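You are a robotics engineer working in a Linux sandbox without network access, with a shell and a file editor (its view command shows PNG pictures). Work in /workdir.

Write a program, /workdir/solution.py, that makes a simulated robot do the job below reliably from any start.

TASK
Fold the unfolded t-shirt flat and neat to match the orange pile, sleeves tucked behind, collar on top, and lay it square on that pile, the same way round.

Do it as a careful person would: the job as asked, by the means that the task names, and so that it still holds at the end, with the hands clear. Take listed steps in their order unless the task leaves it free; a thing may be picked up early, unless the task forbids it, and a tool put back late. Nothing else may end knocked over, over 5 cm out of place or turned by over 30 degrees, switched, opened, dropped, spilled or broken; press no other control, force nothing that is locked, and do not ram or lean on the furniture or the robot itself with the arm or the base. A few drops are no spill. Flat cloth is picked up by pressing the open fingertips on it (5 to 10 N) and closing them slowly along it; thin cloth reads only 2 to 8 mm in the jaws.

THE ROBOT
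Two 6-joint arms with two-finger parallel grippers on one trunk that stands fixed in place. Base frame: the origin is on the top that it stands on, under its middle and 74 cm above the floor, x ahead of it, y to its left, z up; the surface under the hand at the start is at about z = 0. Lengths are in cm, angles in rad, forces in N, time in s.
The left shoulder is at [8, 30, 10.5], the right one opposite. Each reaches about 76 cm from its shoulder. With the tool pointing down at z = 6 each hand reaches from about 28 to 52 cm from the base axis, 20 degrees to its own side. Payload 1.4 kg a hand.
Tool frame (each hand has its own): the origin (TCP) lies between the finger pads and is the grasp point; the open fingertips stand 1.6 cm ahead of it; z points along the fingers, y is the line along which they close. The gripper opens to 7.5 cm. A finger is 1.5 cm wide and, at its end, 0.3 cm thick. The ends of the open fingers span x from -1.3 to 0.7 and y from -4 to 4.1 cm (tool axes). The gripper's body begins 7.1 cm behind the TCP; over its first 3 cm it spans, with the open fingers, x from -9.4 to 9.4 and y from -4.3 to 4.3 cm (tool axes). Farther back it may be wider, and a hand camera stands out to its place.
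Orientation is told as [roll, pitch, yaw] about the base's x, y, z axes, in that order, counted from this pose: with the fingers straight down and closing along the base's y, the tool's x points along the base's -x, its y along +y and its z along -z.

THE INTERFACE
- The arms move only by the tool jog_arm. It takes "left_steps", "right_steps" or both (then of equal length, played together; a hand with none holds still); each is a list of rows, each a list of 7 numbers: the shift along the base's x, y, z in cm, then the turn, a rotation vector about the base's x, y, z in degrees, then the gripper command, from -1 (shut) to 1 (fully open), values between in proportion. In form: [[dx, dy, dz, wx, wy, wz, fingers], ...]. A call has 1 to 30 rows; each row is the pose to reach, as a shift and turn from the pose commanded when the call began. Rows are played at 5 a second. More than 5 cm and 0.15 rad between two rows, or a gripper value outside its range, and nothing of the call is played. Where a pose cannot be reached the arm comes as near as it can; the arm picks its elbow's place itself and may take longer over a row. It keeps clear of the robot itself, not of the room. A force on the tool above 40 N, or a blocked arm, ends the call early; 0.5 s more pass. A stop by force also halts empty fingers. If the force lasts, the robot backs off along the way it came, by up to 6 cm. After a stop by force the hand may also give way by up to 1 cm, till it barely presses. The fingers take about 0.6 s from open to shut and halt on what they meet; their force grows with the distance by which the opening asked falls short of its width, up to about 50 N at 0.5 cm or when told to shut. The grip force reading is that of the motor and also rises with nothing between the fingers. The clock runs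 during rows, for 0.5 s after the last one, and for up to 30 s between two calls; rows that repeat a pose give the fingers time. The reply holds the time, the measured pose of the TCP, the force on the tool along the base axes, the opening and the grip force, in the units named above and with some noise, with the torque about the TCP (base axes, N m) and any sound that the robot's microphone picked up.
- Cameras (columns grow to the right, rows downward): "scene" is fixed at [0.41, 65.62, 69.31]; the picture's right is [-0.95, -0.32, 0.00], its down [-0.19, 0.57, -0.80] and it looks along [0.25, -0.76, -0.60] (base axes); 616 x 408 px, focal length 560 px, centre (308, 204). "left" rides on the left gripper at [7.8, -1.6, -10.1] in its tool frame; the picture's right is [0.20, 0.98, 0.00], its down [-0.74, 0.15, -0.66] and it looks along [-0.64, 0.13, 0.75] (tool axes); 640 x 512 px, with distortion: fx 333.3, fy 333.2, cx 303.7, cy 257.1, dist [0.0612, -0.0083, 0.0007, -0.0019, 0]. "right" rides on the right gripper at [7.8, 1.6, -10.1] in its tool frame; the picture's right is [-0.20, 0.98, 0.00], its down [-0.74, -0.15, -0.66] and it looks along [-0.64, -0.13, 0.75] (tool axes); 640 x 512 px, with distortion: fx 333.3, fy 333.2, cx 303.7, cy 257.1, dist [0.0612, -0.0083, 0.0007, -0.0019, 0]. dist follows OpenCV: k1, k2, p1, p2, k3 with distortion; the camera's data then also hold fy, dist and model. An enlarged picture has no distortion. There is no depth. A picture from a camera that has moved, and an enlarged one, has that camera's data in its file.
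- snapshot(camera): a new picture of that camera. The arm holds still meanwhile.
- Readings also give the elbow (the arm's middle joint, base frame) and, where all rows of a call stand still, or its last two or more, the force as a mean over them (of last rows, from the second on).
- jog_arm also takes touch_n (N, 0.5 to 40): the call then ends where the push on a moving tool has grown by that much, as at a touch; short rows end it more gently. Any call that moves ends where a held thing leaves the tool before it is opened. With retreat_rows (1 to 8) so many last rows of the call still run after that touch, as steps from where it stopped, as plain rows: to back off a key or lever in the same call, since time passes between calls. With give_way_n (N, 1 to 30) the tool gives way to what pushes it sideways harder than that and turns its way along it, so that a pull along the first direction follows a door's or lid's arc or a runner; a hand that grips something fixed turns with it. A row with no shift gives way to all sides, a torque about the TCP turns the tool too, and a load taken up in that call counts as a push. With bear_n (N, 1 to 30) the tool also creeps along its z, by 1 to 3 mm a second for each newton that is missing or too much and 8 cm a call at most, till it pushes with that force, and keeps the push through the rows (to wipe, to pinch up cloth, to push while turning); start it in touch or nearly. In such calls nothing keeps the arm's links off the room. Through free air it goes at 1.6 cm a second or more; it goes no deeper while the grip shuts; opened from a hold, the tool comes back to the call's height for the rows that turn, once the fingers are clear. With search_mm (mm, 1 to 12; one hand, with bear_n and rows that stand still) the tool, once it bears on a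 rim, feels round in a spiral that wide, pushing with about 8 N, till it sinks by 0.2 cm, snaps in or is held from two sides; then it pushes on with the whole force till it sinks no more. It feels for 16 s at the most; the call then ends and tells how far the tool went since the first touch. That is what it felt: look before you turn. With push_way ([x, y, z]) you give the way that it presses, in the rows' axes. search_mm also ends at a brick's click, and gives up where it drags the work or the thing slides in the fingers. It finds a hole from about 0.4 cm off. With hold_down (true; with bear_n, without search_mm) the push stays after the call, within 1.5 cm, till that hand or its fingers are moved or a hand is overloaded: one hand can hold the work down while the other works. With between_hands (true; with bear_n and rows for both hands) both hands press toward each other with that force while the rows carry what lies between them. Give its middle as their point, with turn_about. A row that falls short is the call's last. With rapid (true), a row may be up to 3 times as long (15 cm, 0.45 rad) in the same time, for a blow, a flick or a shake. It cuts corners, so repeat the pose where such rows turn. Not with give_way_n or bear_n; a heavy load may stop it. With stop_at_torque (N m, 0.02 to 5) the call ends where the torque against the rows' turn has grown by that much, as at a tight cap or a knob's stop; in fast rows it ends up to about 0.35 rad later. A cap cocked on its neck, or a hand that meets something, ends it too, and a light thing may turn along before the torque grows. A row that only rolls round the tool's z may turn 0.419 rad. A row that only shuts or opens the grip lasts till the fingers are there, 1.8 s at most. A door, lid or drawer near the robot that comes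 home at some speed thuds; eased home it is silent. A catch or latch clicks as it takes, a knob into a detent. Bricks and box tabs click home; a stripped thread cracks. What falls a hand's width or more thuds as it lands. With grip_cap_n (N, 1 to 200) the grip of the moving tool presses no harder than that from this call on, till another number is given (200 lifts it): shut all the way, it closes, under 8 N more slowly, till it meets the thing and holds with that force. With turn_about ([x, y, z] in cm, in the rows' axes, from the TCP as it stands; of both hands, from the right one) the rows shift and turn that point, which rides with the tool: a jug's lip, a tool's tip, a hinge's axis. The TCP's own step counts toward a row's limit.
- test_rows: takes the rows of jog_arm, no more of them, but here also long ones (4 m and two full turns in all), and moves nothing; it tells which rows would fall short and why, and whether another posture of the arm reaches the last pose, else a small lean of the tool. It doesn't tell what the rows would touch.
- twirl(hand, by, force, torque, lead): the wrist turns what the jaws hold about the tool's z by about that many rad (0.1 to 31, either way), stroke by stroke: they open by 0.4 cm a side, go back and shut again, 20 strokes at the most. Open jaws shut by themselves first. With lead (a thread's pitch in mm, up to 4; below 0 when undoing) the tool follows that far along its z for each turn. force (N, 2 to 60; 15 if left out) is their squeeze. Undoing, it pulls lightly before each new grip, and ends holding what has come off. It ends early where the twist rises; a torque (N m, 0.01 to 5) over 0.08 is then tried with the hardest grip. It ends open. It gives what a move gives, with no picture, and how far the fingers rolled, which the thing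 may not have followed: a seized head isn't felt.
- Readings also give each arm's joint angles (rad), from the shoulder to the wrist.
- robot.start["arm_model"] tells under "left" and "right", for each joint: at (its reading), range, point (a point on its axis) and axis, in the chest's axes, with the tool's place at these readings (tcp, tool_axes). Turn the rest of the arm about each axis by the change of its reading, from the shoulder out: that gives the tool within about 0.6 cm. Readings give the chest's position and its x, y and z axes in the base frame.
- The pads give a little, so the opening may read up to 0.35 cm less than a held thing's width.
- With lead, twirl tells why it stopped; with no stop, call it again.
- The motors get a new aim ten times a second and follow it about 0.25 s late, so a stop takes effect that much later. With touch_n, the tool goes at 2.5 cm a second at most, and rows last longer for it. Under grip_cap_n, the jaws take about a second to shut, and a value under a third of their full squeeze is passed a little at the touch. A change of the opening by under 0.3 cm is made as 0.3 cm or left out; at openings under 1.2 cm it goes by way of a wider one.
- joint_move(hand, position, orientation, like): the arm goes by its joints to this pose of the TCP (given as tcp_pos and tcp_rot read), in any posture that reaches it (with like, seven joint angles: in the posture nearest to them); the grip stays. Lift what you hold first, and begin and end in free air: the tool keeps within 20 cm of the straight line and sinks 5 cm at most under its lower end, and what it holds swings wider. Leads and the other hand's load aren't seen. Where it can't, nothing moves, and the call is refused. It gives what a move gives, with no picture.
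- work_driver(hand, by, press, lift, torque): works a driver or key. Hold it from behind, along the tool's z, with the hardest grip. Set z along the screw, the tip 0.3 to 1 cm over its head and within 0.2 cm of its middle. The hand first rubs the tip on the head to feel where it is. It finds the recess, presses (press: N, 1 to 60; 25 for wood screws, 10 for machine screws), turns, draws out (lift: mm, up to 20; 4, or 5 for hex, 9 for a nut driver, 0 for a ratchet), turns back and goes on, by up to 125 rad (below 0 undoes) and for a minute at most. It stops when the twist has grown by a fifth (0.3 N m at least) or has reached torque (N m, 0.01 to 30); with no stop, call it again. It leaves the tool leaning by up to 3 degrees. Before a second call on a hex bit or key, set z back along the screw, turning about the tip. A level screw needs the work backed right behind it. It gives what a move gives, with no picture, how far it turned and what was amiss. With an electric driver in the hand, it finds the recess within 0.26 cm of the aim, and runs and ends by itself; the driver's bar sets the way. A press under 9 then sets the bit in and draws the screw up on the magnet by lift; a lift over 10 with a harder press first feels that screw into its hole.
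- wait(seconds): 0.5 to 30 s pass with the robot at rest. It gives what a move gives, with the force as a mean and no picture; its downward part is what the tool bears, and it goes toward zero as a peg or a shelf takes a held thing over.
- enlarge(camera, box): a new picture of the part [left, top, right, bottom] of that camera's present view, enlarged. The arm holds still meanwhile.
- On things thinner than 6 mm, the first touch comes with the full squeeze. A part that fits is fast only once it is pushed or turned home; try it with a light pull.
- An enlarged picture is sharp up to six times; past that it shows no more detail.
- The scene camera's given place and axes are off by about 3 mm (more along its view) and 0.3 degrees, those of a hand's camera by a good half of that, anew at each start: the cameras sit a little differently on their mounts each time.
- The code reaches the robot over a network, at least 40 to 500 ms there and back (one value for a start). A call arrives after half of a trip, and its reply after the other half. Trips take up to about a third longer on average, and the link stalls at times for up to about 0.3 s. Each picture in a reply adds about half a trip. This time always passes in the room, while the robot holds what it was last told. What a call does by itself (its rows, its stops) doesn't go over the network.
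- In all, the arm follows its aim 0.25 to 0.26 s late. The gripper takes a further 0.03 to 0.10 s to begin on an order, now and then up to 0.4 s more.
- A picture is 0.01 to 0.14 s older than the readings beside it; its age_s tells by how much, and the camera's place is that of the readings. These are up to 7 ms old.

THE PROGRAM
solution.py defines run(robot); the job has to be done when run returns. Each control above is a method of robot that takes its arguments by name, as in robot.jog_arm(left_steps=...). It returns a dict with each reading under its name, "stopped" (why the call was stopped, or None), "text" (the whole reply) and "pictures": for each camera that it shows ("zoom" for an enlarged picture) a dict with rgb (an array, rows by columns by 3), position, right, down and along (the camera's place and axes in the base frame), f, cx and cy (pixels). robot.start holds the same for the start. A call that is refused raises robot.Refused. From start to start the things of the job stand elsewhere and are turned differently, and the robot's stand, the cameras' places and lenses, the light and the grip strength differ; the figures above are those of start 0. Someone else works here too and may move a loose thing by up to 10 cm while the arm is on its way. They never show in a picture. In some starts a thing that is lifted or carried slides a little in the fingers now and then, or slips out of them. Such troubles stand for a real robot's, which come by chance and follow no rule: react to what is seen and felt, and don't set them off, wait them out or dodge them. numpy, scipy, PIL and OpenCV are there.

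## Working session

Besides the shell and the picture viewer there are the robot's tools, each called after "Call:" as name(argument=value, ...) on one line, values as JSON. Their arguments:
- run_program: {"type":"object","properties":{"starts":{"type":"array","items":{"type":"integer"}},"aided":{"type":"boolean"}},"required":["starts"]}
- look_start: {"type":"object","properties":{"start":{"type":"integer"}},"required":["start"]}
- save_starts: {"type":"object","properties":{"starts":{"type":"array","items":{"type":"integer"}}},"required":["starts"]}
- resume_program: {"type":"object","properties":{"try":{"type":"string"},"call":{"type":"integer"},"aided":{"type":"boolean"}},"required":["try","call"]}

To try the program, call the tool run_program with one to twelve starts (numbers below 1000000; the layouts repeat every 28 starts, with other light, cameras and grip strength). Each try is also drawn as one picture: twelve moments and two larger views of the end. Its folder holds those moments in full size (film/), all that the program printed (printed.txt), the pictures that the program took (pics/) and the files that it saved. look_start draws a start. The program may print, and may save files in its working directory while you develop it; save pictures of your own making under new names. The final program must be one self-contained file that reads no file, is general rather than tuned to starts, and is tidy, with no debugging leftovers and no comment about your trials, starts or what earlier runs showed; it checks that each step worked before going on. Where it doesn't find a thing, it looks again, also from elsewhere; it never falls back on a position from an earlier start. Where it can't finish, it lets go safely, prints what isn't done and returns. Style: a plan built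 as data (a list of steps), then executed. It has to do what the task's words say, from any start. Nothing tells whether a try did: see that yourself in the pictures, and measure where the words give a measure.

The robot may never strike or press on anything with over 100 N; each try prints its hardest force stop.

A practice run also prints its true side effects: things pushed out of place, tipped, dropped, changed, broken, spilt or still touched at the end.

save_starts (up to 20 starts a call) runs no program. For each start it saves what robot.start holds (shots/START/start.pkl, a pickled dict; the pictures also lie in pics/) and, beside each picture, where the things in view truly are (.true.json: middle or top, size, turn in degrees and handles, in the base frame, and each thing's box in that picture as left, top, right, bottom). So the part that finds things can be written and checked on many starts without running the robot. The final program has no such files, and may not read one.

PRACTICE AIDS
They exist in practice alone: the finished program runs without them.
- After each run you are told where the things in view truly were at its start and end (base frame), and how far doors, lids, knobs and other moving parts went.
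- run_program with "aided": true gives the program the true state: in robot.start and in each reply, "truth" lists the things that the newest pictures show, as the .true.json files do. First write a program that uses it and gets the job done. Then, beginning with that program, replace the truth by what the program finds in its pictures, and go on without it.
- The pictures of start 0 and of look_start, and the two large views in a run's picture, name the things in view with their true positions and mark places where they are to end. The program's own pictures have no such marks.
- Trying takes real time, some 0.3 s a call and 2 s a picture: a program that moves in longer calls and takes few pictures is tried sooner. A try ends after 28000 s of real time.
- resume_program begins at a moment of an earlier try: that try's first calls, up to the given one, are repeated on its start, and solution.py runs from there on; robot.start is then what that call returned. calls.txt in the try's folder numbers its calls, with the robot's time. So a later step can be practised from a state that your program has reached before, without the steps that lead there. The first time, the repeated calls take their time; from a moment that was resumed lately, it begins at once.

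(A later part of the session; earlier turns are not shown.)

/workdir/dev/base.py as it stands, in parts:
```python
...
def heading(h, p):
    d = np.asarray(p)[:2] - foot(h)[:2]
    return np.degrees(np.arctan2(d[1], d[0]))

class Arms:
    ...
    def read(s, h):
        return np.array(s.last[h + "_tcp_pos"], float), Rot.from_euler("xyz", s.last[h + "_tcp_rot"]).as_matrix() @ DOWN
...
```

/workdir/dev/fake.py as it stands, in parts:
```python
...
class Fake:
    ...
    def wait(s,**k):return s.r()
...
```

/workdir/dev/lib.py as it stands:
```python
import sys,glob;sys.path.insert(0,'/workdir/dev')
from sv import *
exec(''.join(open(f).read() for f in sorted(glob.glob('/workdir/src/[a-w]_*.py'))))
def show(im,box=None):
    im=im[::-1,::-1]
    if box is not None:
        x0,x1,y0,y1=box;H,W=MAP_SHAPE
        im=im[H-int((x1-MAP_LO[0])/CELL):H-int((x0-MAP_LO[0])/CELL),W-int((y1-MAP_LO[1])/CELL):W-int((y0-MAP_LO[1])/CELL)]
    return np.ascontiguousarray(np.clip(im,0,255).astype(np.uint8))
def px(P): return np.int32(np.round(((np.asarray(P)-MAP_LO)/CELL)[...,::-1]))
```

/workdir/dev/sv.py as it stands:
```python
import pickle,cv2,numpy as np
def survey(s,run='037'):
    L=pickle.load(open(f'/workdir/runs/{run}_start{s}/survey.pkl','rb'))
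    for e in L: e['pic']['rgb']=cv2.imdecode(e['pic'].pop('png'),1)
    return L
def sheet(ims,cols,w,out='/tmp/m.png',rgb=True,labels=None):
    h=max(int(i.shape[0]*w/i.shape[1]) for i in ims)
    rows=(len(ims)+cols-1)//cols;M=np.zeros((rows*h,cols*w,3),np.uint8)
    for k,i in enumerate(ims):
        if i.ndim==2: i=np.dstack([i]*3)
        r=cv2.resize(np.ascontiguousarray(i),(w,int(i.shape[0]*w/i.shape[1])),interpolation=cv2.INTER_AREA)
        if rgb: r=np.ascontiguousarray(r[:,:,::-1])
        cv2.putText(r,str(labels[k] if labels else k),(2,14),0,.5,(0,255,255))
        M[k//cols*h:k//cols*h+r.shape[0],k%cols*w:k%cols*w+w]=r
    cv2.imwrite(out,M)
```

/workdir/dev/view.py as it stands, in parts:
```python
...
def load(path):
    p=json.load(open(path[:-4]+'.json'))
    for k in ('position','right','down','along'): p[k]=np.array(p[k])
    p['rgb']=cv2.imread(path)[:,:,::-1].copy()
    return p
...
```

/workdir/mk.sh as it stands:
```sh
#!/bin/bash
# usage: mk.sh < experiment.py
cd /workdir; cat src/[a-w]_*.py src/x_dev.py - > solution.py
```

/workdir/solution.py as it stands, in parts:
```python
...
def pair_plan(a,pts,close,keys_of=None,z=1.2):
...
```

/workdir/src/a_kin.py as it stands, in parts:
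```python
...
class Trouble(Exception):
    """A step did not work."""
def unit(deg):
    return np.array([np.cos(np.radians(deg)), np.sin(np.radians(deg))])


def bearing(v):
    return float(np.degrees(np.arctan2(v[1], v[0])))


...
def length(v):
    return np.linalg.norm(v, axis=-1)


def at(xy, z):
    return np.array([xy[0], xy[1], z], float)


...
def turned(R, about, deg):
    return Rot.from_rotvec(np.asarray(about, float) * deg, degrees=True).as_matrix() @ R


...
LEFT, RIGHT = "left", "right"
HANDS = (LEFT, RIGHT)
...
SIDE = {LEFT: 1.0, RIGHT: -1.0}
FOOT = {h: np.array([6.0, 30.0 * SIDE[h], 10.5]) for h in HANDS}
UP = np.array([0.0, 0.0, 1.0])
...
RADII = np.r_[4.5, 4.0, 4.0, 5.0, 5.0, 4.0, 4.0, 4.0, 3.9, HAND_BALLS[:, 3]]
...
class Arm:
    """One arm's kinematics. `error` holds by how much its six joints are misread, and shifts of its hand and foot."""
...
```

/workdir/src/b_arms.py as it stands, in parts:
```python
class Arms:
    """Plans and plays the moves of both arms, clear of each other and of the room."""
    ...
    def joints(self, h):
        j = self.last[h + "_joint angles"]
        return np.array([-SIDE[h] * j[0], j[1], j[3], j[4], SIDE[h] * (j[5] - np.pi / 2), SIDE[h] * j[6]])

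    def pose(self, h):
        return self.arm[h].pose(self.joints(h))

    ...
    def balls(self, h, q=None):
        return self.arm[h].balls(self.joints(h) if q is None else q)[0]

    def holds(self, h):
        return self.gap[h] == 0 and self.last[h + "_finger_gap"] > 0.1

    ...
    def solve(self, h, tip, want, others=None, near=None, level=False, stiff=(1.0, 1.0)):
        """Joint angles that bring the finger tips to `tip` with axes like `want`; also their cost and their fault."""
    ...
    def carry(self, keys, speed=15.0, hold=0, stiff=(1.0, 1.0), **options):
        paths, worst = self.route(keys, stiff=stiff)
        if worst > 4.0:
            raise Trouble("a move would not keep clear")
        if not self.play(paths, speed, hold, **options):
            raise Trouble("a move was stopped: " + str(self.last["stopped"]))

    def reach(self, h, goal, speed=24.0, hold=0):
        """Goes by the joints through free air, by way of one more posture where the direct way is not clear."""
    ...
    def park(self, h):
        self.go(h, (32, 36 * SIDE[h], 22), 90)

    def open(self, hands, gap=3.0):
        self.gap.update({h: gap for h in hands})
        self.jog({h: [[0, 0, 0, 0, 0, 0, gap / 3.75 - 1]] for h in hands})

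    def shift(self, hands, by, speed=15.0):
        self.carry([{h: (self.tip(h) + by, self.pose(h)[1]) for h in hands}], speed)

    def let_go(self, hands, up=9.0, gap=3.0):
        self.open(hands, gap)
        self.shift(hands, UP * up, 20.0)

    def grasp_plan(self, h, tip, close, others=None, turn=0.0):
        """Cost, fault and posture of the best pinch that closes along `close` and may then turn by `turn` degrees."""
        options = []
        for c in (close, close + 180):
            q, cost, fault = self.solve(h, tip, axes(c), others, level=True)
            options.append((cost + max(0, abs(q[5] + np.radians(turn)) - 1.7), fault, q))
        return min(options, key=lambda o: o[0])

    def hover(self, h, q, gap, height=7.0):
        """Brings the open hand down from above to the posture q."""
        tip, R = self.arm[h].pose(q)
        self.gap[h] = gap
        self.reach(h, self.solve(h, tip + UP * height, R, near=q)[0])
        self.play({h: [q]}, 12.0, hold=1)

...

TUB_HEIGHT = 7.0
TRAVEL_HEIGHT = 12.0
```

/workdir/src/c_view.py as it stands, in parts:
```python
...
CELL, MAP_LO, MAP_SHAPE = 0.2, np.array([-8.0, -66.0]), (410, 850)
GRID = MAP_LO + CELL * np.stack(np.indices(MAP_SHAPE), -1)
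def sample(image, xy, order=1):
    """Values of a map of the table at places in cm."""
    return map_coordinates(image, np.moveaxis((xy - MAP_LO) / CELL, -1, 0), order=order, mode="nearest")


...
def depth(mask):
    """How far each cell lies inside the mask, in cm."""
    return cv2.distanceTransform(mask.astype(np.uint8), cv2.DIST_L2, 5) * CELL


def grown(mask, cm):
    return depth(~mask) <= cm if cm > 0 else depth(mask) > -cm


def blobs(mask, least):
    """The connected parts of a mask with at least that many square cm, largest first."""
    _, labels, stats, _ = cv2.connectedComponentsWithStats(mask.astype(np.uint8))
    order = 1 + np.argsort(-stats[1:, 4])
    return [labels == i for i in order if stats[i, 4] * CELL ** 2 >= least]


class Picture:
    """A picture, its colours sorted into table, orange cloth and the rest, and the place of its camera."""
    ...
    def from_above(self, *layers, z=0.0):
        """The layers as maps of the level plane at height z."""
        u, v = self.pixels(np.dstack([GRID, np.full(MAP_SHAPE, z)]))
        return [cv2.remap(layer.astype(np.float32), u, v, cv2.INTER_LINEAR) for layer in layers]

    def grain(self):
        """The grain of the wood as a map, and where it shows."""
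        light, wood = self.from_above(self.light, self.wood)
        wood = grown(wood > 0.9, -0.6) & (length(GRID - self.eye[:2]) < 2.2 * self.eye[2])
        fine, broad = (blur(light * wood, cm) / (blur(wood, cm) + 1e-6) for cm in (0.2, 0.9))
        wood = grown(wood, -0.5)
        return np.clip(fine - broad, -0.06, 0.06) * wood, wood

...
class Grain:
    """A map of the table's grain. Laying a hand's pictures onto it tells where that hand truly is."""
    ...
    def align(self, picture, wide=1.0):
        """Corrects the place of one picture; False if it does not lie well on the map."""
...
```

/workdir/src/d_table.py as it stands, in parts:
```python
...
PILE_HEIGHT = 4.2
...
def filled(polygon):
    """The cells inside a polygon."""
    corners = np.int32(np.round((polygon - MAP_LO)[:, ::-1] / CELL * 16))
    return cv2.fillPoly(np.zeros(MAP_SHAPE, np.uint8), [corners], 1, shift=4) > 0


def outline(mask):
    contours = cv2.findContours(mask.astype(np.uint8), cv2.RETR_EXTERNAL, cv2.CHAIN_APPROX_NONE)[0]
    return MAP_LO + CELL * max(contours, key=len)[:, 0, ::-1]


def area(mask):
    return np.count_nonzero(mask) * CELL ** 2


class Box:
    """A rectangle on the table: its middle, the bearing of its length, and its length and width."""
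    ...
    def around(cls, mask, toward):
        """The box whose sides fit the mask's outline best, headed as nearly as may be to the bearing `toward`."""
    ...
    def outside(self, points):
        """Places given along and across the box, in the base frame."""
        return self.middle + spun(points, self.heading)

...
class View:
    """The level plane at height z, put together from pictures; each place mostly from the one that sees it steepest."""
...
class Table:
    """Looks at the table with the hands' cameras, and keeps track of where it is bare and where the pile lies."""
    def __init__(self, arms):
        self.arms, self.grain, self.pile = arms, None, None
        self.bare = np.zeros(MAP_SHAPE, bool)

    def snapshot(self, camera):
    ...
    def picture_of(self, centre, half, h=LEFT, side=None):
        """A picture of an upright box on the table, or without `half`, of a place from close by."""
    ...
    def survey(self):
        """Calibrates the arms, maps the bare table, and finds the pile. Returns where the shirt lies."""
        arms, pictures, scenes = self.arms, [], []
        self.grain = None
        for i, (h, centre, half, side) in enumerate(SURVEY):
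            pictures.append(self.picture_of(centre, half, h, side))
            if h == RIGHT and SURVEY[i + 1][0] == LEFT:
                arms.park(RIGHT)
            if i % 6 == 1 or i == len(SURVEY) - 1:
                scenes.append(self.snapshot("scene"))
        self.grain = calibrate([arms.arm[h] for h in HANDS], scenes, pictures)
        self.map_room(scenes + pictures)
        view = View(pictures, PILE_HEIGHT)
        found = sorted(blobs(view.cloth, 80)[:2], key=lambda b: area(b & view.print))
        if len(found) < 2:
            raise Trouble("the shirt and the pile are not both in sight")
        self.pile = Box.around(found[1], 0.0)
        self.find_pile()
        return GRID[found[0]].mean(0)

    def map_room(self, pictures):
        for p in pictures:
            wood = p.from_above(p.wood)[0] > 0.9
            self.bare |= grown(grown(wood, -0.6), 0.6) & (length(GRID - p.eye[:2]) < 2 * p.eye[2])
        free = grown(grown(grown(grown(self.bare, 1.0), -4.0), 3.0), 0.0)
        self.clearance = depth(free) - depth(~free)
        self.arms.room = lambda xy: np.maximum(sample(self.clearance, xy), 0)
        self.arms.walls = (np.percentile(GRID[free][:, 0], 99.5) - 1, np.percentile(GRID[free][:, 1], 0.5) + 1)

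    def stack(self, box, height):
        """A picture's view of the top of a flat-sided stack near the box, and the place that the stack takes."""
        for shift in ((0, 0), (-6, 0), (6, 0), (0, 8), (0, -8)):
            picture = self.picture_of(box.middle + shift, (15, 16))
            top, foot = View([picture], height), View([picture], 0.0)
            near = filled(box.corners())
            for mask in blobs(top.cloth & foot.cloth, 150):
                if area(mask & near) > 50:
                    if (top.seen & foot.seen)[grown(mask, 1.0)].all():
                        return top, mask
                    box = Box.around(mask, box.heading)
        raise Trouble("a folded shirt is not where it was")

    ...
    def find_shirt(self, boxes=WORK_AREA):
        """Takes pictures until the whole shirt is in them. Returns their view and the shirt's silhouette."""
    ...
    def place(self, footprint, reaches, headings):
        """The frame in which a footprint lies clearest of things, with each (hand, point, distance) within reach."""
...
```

View /tmp/m.png

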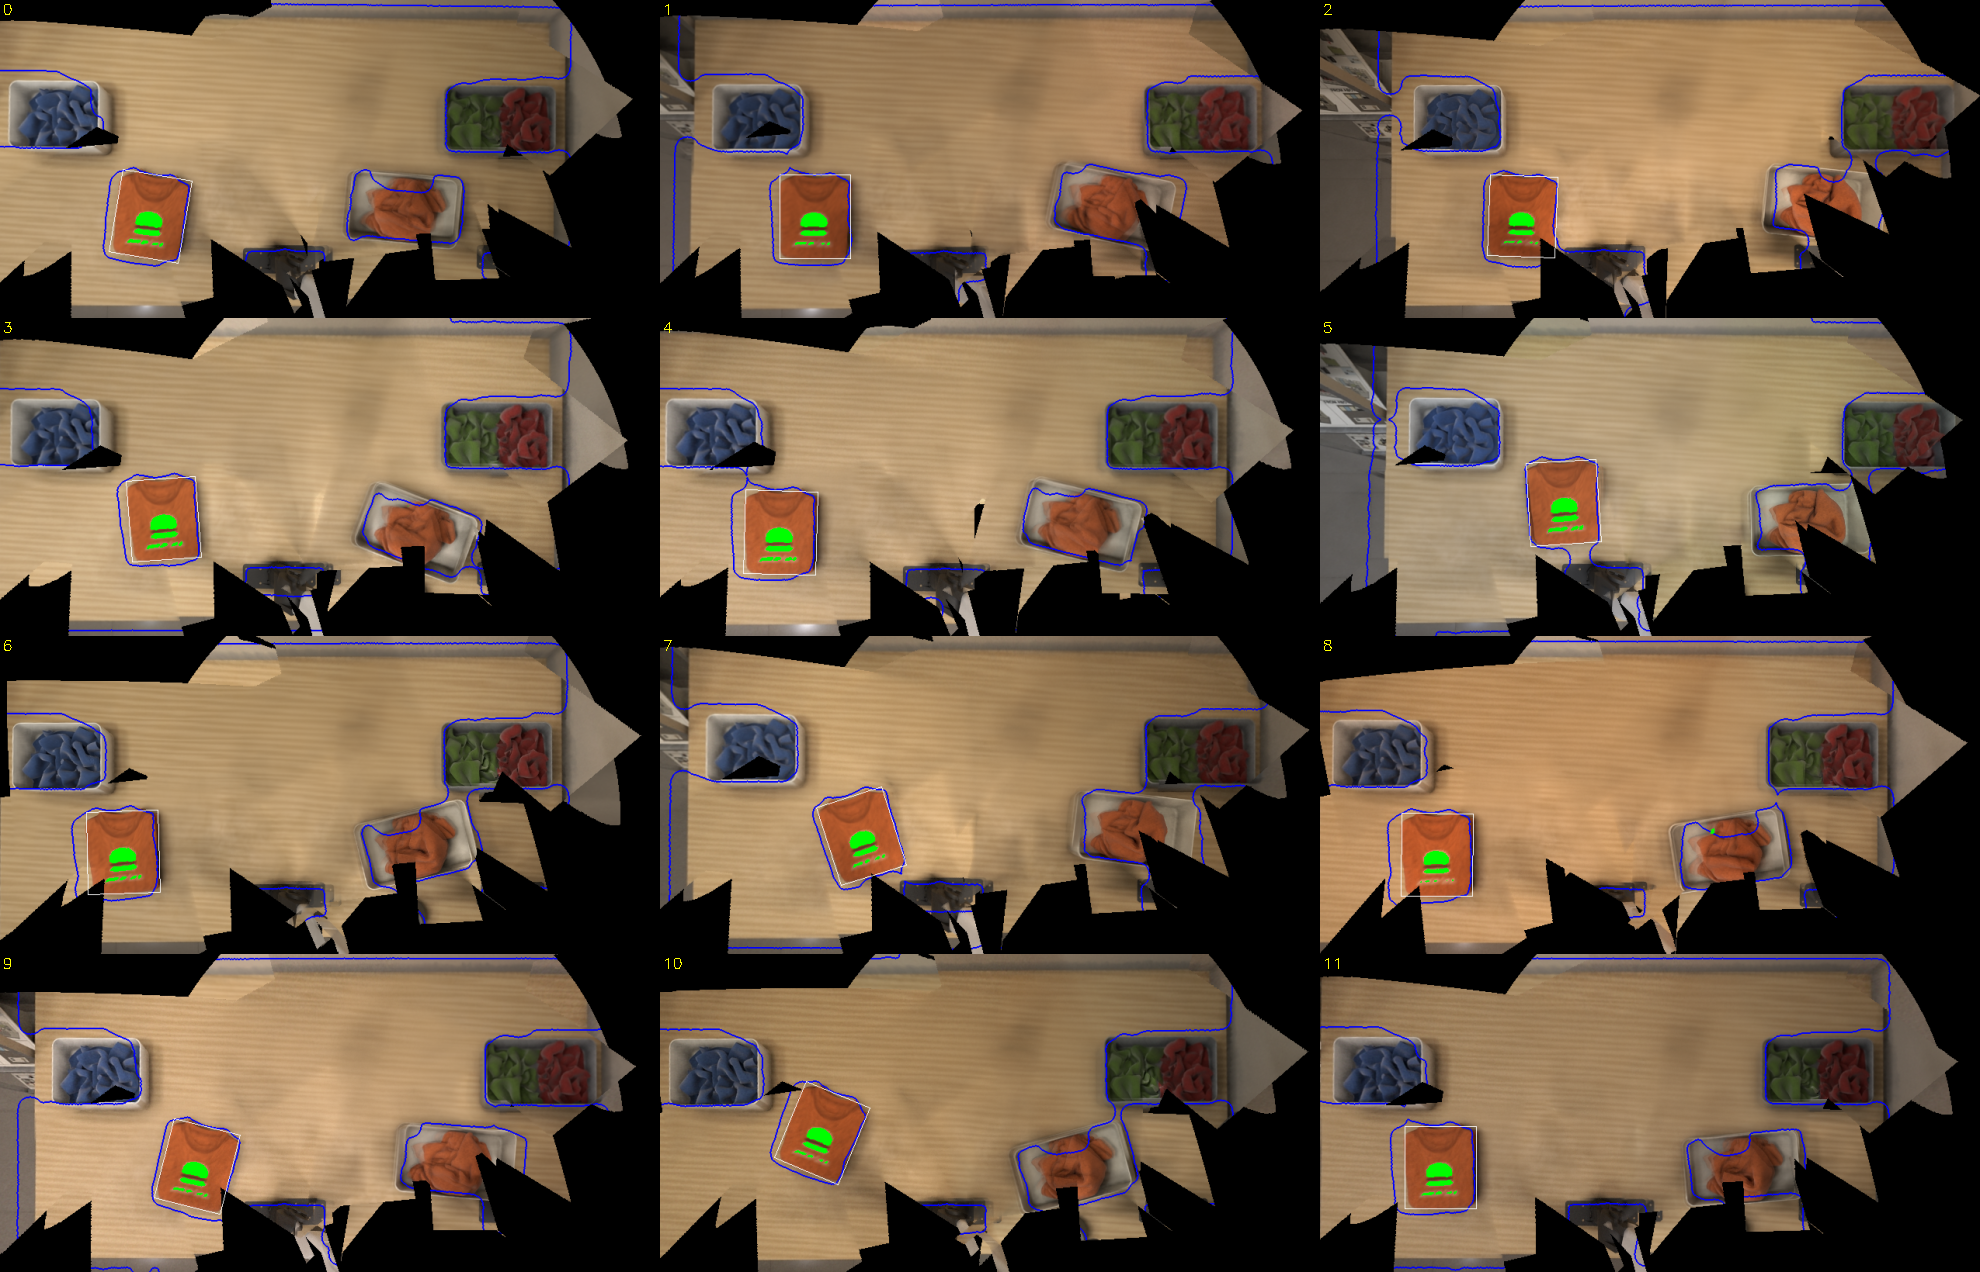

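```bash
cd /workdir; python3 - <<'E'
p='/workdir/src/d_table.py';s=open(p).read()
s=s.replace('''        self.map_room(scenes + pictures)
        view''','''        view''')
s=s.replace('''        self.pile = Box.around(found[1], 0.0)
''','''        self.map_room(scenes + pictures, found[0])
        self.pile = Box.around(found[1], 0.0)
''')
a=s.index('    def map_room');b=s.index('    def stack')
s=s[:a]+'''    def map_room(self, pictures, heap):
        bare = np.zeros(MAP_SHAPE, bool)
        for p in pictures:
            wood = p.from_above(p.wood)[0] > 0.9
            bare |= grown(grown(wood, -0.6), 0.6) & (length(GRID - p.eye[:2]) < 2 * p.eye[2])
        free = grown(grown(grown(bare & ~grown(heap, 2.0), 1.0), -6.0), 3.5)
        self.clearance = depth(free) - depth(~free)
        self.arms.room = lambda xy: np.maximum(sample(self.clearance, xy), 0)
        self.arms.walls = (np.percentile(GRID[free][:, 0], 99.5) - 1, np.percentile(GRID[free][:, 1], 0.5) - 2)

'''+s[b:]
s=s.replace('''        self.bare = np.zeros(MAP_SHAPE, bool)
''','''        self.clearance = None                # how far each place lies from the things on the table
''')
open(p,'w').write(s)

p='/workdir/src/b_arms.py';s=open(p).read()
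a=s.index('    def hover');b=s.index('TUB_HEIGHT = 7')
s=s[:a]+'''    def pair_plan(self, spots):
        """Postures in which both hands pinch their (place, closing bearing) at once."""
        q, fault, others = {}, 0.0, np.full((len(RADII), 3), 500.0)
        for h in (RIGHT, LEFT, RIGHT, LEFT):
            was = fault
            _, fault, q[h] = self.grasp_plan(h, at(spots[h][0], 1.2), spots[h][1], others)
            others = self.balls(h, q[h])
        return q, max(was, fault)

    def hover(self, postures, gap, height=7.0):
        """Brings open hands down from above to these postures."""
        for h, q in postures.items():
            tip, R = self.arm[h].pose(q)
            self.gap[h] = gap
            self.reach(h, self.solve(h, tip + UP * height, R, near=q)[0])
        self.play({h: [q] for h, q in postures.items()}, 12.0, hold=1)

    def pinch(self, spots, gap=3.5, z=0.0, turn=0.0):
        """Pinches cloth at spots {hand: (place, closing bearing)}, pressing on it as the fingers shut."""
        if len(spots) == 2:
            postures, fault = self.pair_plan(spots)
        else:
            (h, (xy, close)), = spots.items()
            _, fault, q = self.grasp_plan(h, at(xy, z + 1.2), close, turn=turn)
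            postures = {h: q}
        if fault > 1.5:
            raise Trouble("the place to pinch is out of reach")
        for wider in (0.0, 0.8, 1.6):
            empty = {h: postures[h] for h in HANDS if h in postures and not self.holds(h)}
            self.hover(empty, gap + wider, 3.0 if wider else 7.0)
            self.press_and_shut(list(empty))
            if all(self.holds(h) for h in postures):
                return
            self.open([h for h in postures if not self.holds(h)], gap + wider)
        raise Trouble("the pinch caught nothing")

    def press_and_shut(self, hands, force=7.0):
        steps = [1.0] * 5 + [0.75, 0.5, 0.0]
        rows = {h: [[0, 0, 0, 0, 0, 0, self.gap[h] * s / 3.75 - 1] for s in steps] for h in hands}
        self.jog(rows, bear_n=force, push_way=[0, 0, -1])
        self.gap.update({h: 0 for h in hands})

    def swung(self, h, tip):
        """The finger tips at `tip`, with the axes that the hand has there if its wrist stays as it is."""
        was, R = self.pose(h)
        return tip, turned(R, UP, bearing(tip - FOOT[h]) - bearing(was - FOOT[h]))


'''+s[b:]
open(p,'w').write(s)
E
cat > src/f_job.py <<'E'


# ------------------------------------------------------------------------------------------------ the job

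DIAGONAL = 51.0                             # from a corner of the hem to the tip of the far sleeve
LOOSE = (1.0, 0.05)                         # a hand from which cloth hangs may spin freely


def corner(mask, tip, inset=1.5):
    """Where, and closing which way, to pinch the tip of a silhouette."""
    cells = GRID[mask]
    inward = bearing(cells[length(cells - tip) < 4.0].mean(0) - tip)
    return tip + inset * unit(inward), inward


def farthest(mask, origin):
    edge = outline(mask)
    return edge[np.argmax(length(edge - origin))]


class Job:
    def __init__(self, robot):
        self.arms = Arms(robot)
        self.table = Table(self.arms)

    def take_out(self, heap):
        arms, table = self.arms, self.table
        view = View([table.picture_of(heap, (14, 16))], 6.0)
        found = blobs(view.cloth & (length(GRID - heap) < 22), 80)
        if not found:
            raise Trouble("the shirt is not where it was")
        middle = GRID[found[0]].mean(0)
        room, arms.room = arms.room, None
        _, fault, q = arms.grasp_plan(LEFT, at(middle, 5.0), 90 + bearing(middle - FOOT[LEFT][:2]))
        arms.hover({LEFT: q}, 6.5, 10.0)
        arms.open([LEFT], 0)
        arms.shift([LEFT], UP * 12)
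        arms.room = room
        if not arms.holds(LEFT):
            raise Trouble("the grasp caught nothing")
        return self.trail(40.0)

    def trail(self, lift=20.0):
        """Lifts the shirt with the left hand and lays it out in a line, lowest point first."""
        arms = self.arms
        line = self.table.place([(s, t) for s in range(0, 56, 5) for t in (-9, 9)],
                                [(RIGHT, (0, 0), 56), (LEFT, (0, 0), 56), (LEFT, (52, 0), 56)], range(75, 106, 5))
        start, end = line.outside([(-3, 0), (53, 0)])
        up = [at(arms.tip(LEFT), lift), at(start, DIAGONAL + 3)]
        down = [{LEFT: arms.swung(LEFT, at(end, 2.5))}]
        arms.carry([{LEFT: arms.swung(LEFT, p)} for p in up], 20.0, hold=3, stiff=LOOSE)
        arms.carry(down, 18.0, stiff=LOOSE)
        arms.let_go([LEFT], gap=4.5)
        return line, end

    def lay(self, frame, width, drop):
        """Lifts the edge that both hands hold, stretches it, and lays the shirt out along the frame's heading."""
        arms = self.arms
        across = unit(frame.heading + 90) * np.sign(unit(frame.heading)[0]) * width / 2

        def key(middle, z):
            return {h: arms.swung(h, at(middle + SIDE[h] * across, z)) for h in HANDS}

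        start = frame.outside((drop, 0))
        now = (arms.tip(LEFT) + arms.tip(RIGHT))[:2] / 2
        up = [key((2 * now + start) / 3, drop * 0.6), key((now + 2 * start) / 3, drop + 6), key(start, drop + 2)]
        down = [key(start + t * (frame.middle - start), drop + 2 - (drop - 0.5) * t ** 1.2) for t in (0.25, 0.5, 0.75, 1)]
        arms.carry(up, 18.0, hold=3, stiff=LOOSE)
        arms.carry(down, 15.0, stiff=LOOSE)
        arms.let_go(HANDS, gap=4.0)
        arms.park(RIGHT)

    def lay_diagonal(self, mask, ends):
        spots = {h: corner(mask, p) for h, p in zip((RIGHT, LEFT), sorted(ends, key=lambda p: p[1]))}
        frame = self.table.place([(0, -27), (0, 0), (0, 27), (15, -18), (15, 18), (29, -12), (29, 0), (29, 12)],
                                 [(RIGHT, (1, 24), 56), (LEFT, (1, -24), 56)], range(165, 196, 5))
        self.arms.pinch(spots, 4.0)
        self.lay(frame, length(spots[LEFT][0] - spots[RIGHT][0]), 30.0)
E
cat > src/x_dev.py <<'E'

import time, pickle, traceback
def log(*a):
    with open('log.txt','a') as f: print(*a,file=f)
_jog=Arms.jog
def jog(self,rows,**o):
    t=time.time();t0=self.last['time'];aim={h:np.array(self.last[h+'_tcp_pos'])+r[-1][:3] for h,r in rows.items()}
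    _jog(self,rows,**o)
    for h in rows: log(f"t={self.last['time']} real {time.time()-t:.0f}/{self.last['time']-t0:.1f}",h[0],'tip',self.tip(h).round(1),'err',(self.last[h+'_tcp_pos']-aim[h]).round(1),'q',self.joints(h).round(2),'F',self.last[h+'_force'],'gap',self.last[h+'_finger_gap'],self.last[h+'_grip_force'])
    extra=[l for l in self.last['text'].split('\n') if not l.startswith(('left_','right_','time','chest','left joints','right joints','hardest','stops so'))]
    if extra: log('   >>',extra)
Arms.jog=jog
L_,R_=HANDS
A=lambda *v:np.array(v,float)
TRUTH={};NV=[0]
def snapshot(self,camera):
    r=self.arms.robot.snapshot(camera=camera);data=r['pictures'][camera]
    for t in r.get('truth',[]): TRUTH[t['name']]=t
    p=Picture(data,self.arms.arm[camera],self.arms.joints(camera)) if camera in HANDS else Picture(data)
    if self.grain:
        ok=self.grain.align(p);log('   align',ok,(p.arm.pose(p.q,p.error)[0]-p.arm.pose(p.q)[0]).round(1),'eye',p.eye.round(0))
    return p
Table.snapshot=snapshot
def keep(tag,view,mask):
    NV[0]+=1;t=TRUTH.get('orange t-shirt',{})
    log('   KEEP',NV[0],tag,{k:t.get(k) for k in ('own_corners','neck','lies_open','top_z')})
    pickle.dump(dict(tag=tag,rgb=cv2.imencode('.png',np.uint8(view.rgb.clip(0,255)))[1],mask=np.packbits(mask),print=np.packbits(view.print),truth=dict(TRUTH)),open(f'view{NV[0]:02d}.pkl','wb'))
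def save_state(j):
    T=j.table;pickle.dump(dict(err={h:j.arms.arm[h].error for h in HANDS},grain=(T.grain.total.astype(np.float16),T.grain.count.astype(np.uint8)),clear=T.clearance.astype(np.float16),walls=j.arms.walls,pile=(T.pile.middle,T.pile.heading,T.pile.size)),open('state.pkl','wb'))
def resumed(robot,state):
    import base64,zlib
    d=pickle.loads(zlib.decompress(base64.b85decode(state)))
    j=Job(robot);a=j.arms;T=j.table;a.last=robot.wait(seconds=0.5)
    a.gap={h:(0 if a.last[h+'_finger_gap']<1.2 else a.last[h+'_finger_gap']) for h in HANDS}
    for h in HANDS: a.arm[h].error=np.array(d['err'][h])
    G=T.grain=Grain([]);G.count=np.frombuffer(d['known'],np.uint8).reshape(MAP_SHAPE).astype(np.float32);G.total=np.frombuffer(d['mean'],np.int8).reshape(MAP_SHAPE).astype(np.float32)/200;G.mean,G.known=G.total.copy(),G.count.copy()
    free=np.frombuffer(d['free'],np.uint8).reshape(MAP_SHAPE)>0;T.clearance=depth(free)-depth(~free);a.room=lambda xy:np.maximum(sample(T.clearance,xy),0);a.walls=d['walls'];T.pile=Box(*d['pile'])
    return j
def zoom(a,box=(290,0,470,170)): a.robot.enlarge(camera='scene',box=list(box))
E
cat > dev/state.py <<'E'
# prints STATE=... for a run folder
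import sys,pickle,zlib,base64,numpy as np
d=pickle.load(open(sys.argv[1]+'/state.pkl','rb'));t,c=d['grain']
o=dict(err={h:e.tolist() for h,e in d['err'].items()},known=(c>0).astype(np.uint8).tobytes(),mean=np.int8(np.round(t/np.maximum(c,1)*200)).tobytes(),free=(d['clear']>0).astype(np.uint8).tobytes(),walls=tuple(map(float,d['walls'])),pile=(d['pile'][0].tolist(),float(d['pile'][1]),d['pile'][2].tolist()))
print('STATE=%r'%base64.b85encode(zlib.compress(pickle.dumps(o),9)).decode())
E
cat > /tmp/d1.py <<'E'
import sys;sys.path.insert(0,'/workdir/dev')
from lib import *
import time
class Fake:
    def __init__(s):
        s.t=0;s.arm={h:Arm(h) for h in HANDS};s.q={h:np.array([0,.435,1.265,1.447,0,0]) for h in HANDS};s.g={h:7.5 for h in HANDS};s.start=s.r()
    def r(s):
        d={'time':round(s.t,1),'stopped':None,'text':'time'}
        for h,q in s.q.items():
            S_=SIDE[h];d.update({h+'_joint angles':[-S_*q[0],q[1],0,q[2],q[3],S_*q[4]+np.pi/2,S_*q[5]],h+'_finger_gap':max(.3,s.g[h])})
        return d
def play(self,paths,speed,hold=0,**o):
    for h,Q in paths.items(): self.robot.q[h]=np.array(Q[-1]);self.robot.g[h]=self.gap[h]
    self.last=self.robot.r();return True
def jog(self,rows,**o):
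    for h in rows: self.robot.g[h]=(rows[h][-1][6]+1)*3.75
    self.last=self.robot.r()
Arms.play=play;Arms.jog=jog
_route=Arms.route
def route(self,keys,**k):
    p,w=_route(self,keys,**k)
    if w>.3 or V: print('   route',round(w,1),{h:(keys[-1][h][0].round(0),p[h][-1].round(1)) for h in p})
    return p,w
Arms.route=route;V=0
def setup(s):
    arm,S,P,G=pickle.load(open(f'/tmp/sv{s}.pkl','rb'))
    for p in P: p.clear=Picture(p.data,p.arm,p.q).clear
    j=Job(Fake());j.arms.arm=arm;v=View(P,PILE_HEIGHT);found=sorted(blobs(v.cloth,80)[:2],key=lambda b:area(b&v.print))
    j.table.map_room(S+P,found[0]);j.table.pile=Box.around(found[1],0.);j.arms.park(RIGHT);return j,GRID[found[0]].mean(0)
if __name__=='__main__':
  for s in map(int,sys.argv[1:]):
    j,heap=setup(s);a=j.arms;room,a.room=a.room,None
    c,f,q=a.grasp_plan(LEFT,at(heap,5),90+bearing(heap-FOOT[LEFT][:2]));print(s,np.round(a.walls),'heap',heap.round(),round(c,2),round(f,2),q.round(1),'right',a.grasp_plan(RIGHT,at(heap,5),0)[:2])
    a.hover({LEFT:q},6.5,10);a.open([LEFT],0);a.shift([LEFT],UP*12);a.room=room
    try:
        line,end=j.trail(40);print('  line',line.middle,line.heading)
        m=filled(line.outside(np.array([(0,0),(15,8),(40,6),(51,0),(40,-6),(15,-8)])))
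        a.pinch({LEFT:corner(m,line.middle)});j.trail()
        _p=j.table.place
        j.table.place=lambda *k:(lambda f:(print('  frame',f.middle,f.heading),f)[1])(_p(*k))
        j.lay_diagonal(m,line.outside(np.array([(0,0),(51,0)])))
    except Trouble as e: print('  TROUBLE',e)
E
time python3 /tmp/d1.py 0 2 5 7 10
```

```text
0 [ 72. -42.] heap [20. -0.] 0.0 0.0 [-1.1  0.4  1.6  1.2 -0.  -0.1] right (np.float64(4.174913693150216e-05), np.float64(0.0))
  line [45. -5.] 90
  frame [46. 33.] 170
2 [ 70. -61.] heap [ 22. -24.] 0.12 0.0 [-1.3  1.   0.6  1.1  0.   0.1] right (np.float64(0.00018191802971407177), np.float64(0.0))
  line [43. -5.] 90
  frame [44. 10.] 180
5 [ 73. -60.] heap [ 22. -21.] 0.07 0.0 [-1.2  1.   0.6  1.2 -0.1 -0.1] right (np.float64(0.00011237965597701696), np.float64(0.0))
  line [46. -4.] 80
  frame [51.  8.] 180
7 [ 73. -51.] heap [ 23. -17.] 0.03 0.0 [-1.2  1.   0.6  1.4 -0.   0. ] right (np.float64(0.0004086522408159208), np.float64(0.0))
  line [49. -1.] 90
  frame [45. 19.] 180
10 [ 72. -43.] heap [19. -3.] 0.0 0.0 [-1.2  0.5  1.4  1.2  0.  -0. ] right (np.float64(6.831678702504651e-05), np.float64(0.0))
  line [47. -3.] 85
  frame [47. 26.] 175
real	0m34.538s
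user	0m23.676s
sys	0m1.319s
```

```bash
cd /workdir; sed -i 's/\[(RIGHT, (1, 24), 56), (LEFT, (1, -24), 56)\], range(165, 196, 5))/[(RIGHT, (1, 24), 56), (LEFT, (1, -24), 56), (LEFT, (28, -8), 56), (RIGHT, (28, 8), 56)],\n                                 range(165, 196, 5))/' src/f_job.py
cat > /tmp/e2.py <<'E'
def run(robot):
    j=Job(robot);a=j.arms;T=j.table
    try:
        heap=T.survey();save_state(j);log('pile',T.pile.middle,T.pile.heading,T.pile.size,TRUTH)
        line,end=j.take_out(heap)
        for i in range(4):
            view,mask=T.find_shirt([(line.outside((27,0)),(14,32))]);keep('trail',view,mask)
            tip=farthest(mask,end);end=farthest(mask,tip);log('   length',length(tip-end))
            if (length(tip-end)>47 and i>0) or i==3: break
            a.pinch({L_:corner(mask,tip)},4.0);line,end=j.trail()
        j.lay_diagonal(mask,[tip,end])
        keep('diag',*T.find_shirt())
    except Trouble as e:
        print('TROUBLE',e);log(traceback.format_exc())
E
./mk.sh < /tmp/e2.py; python3 -c "import solution"
```

```text
(no output)
```

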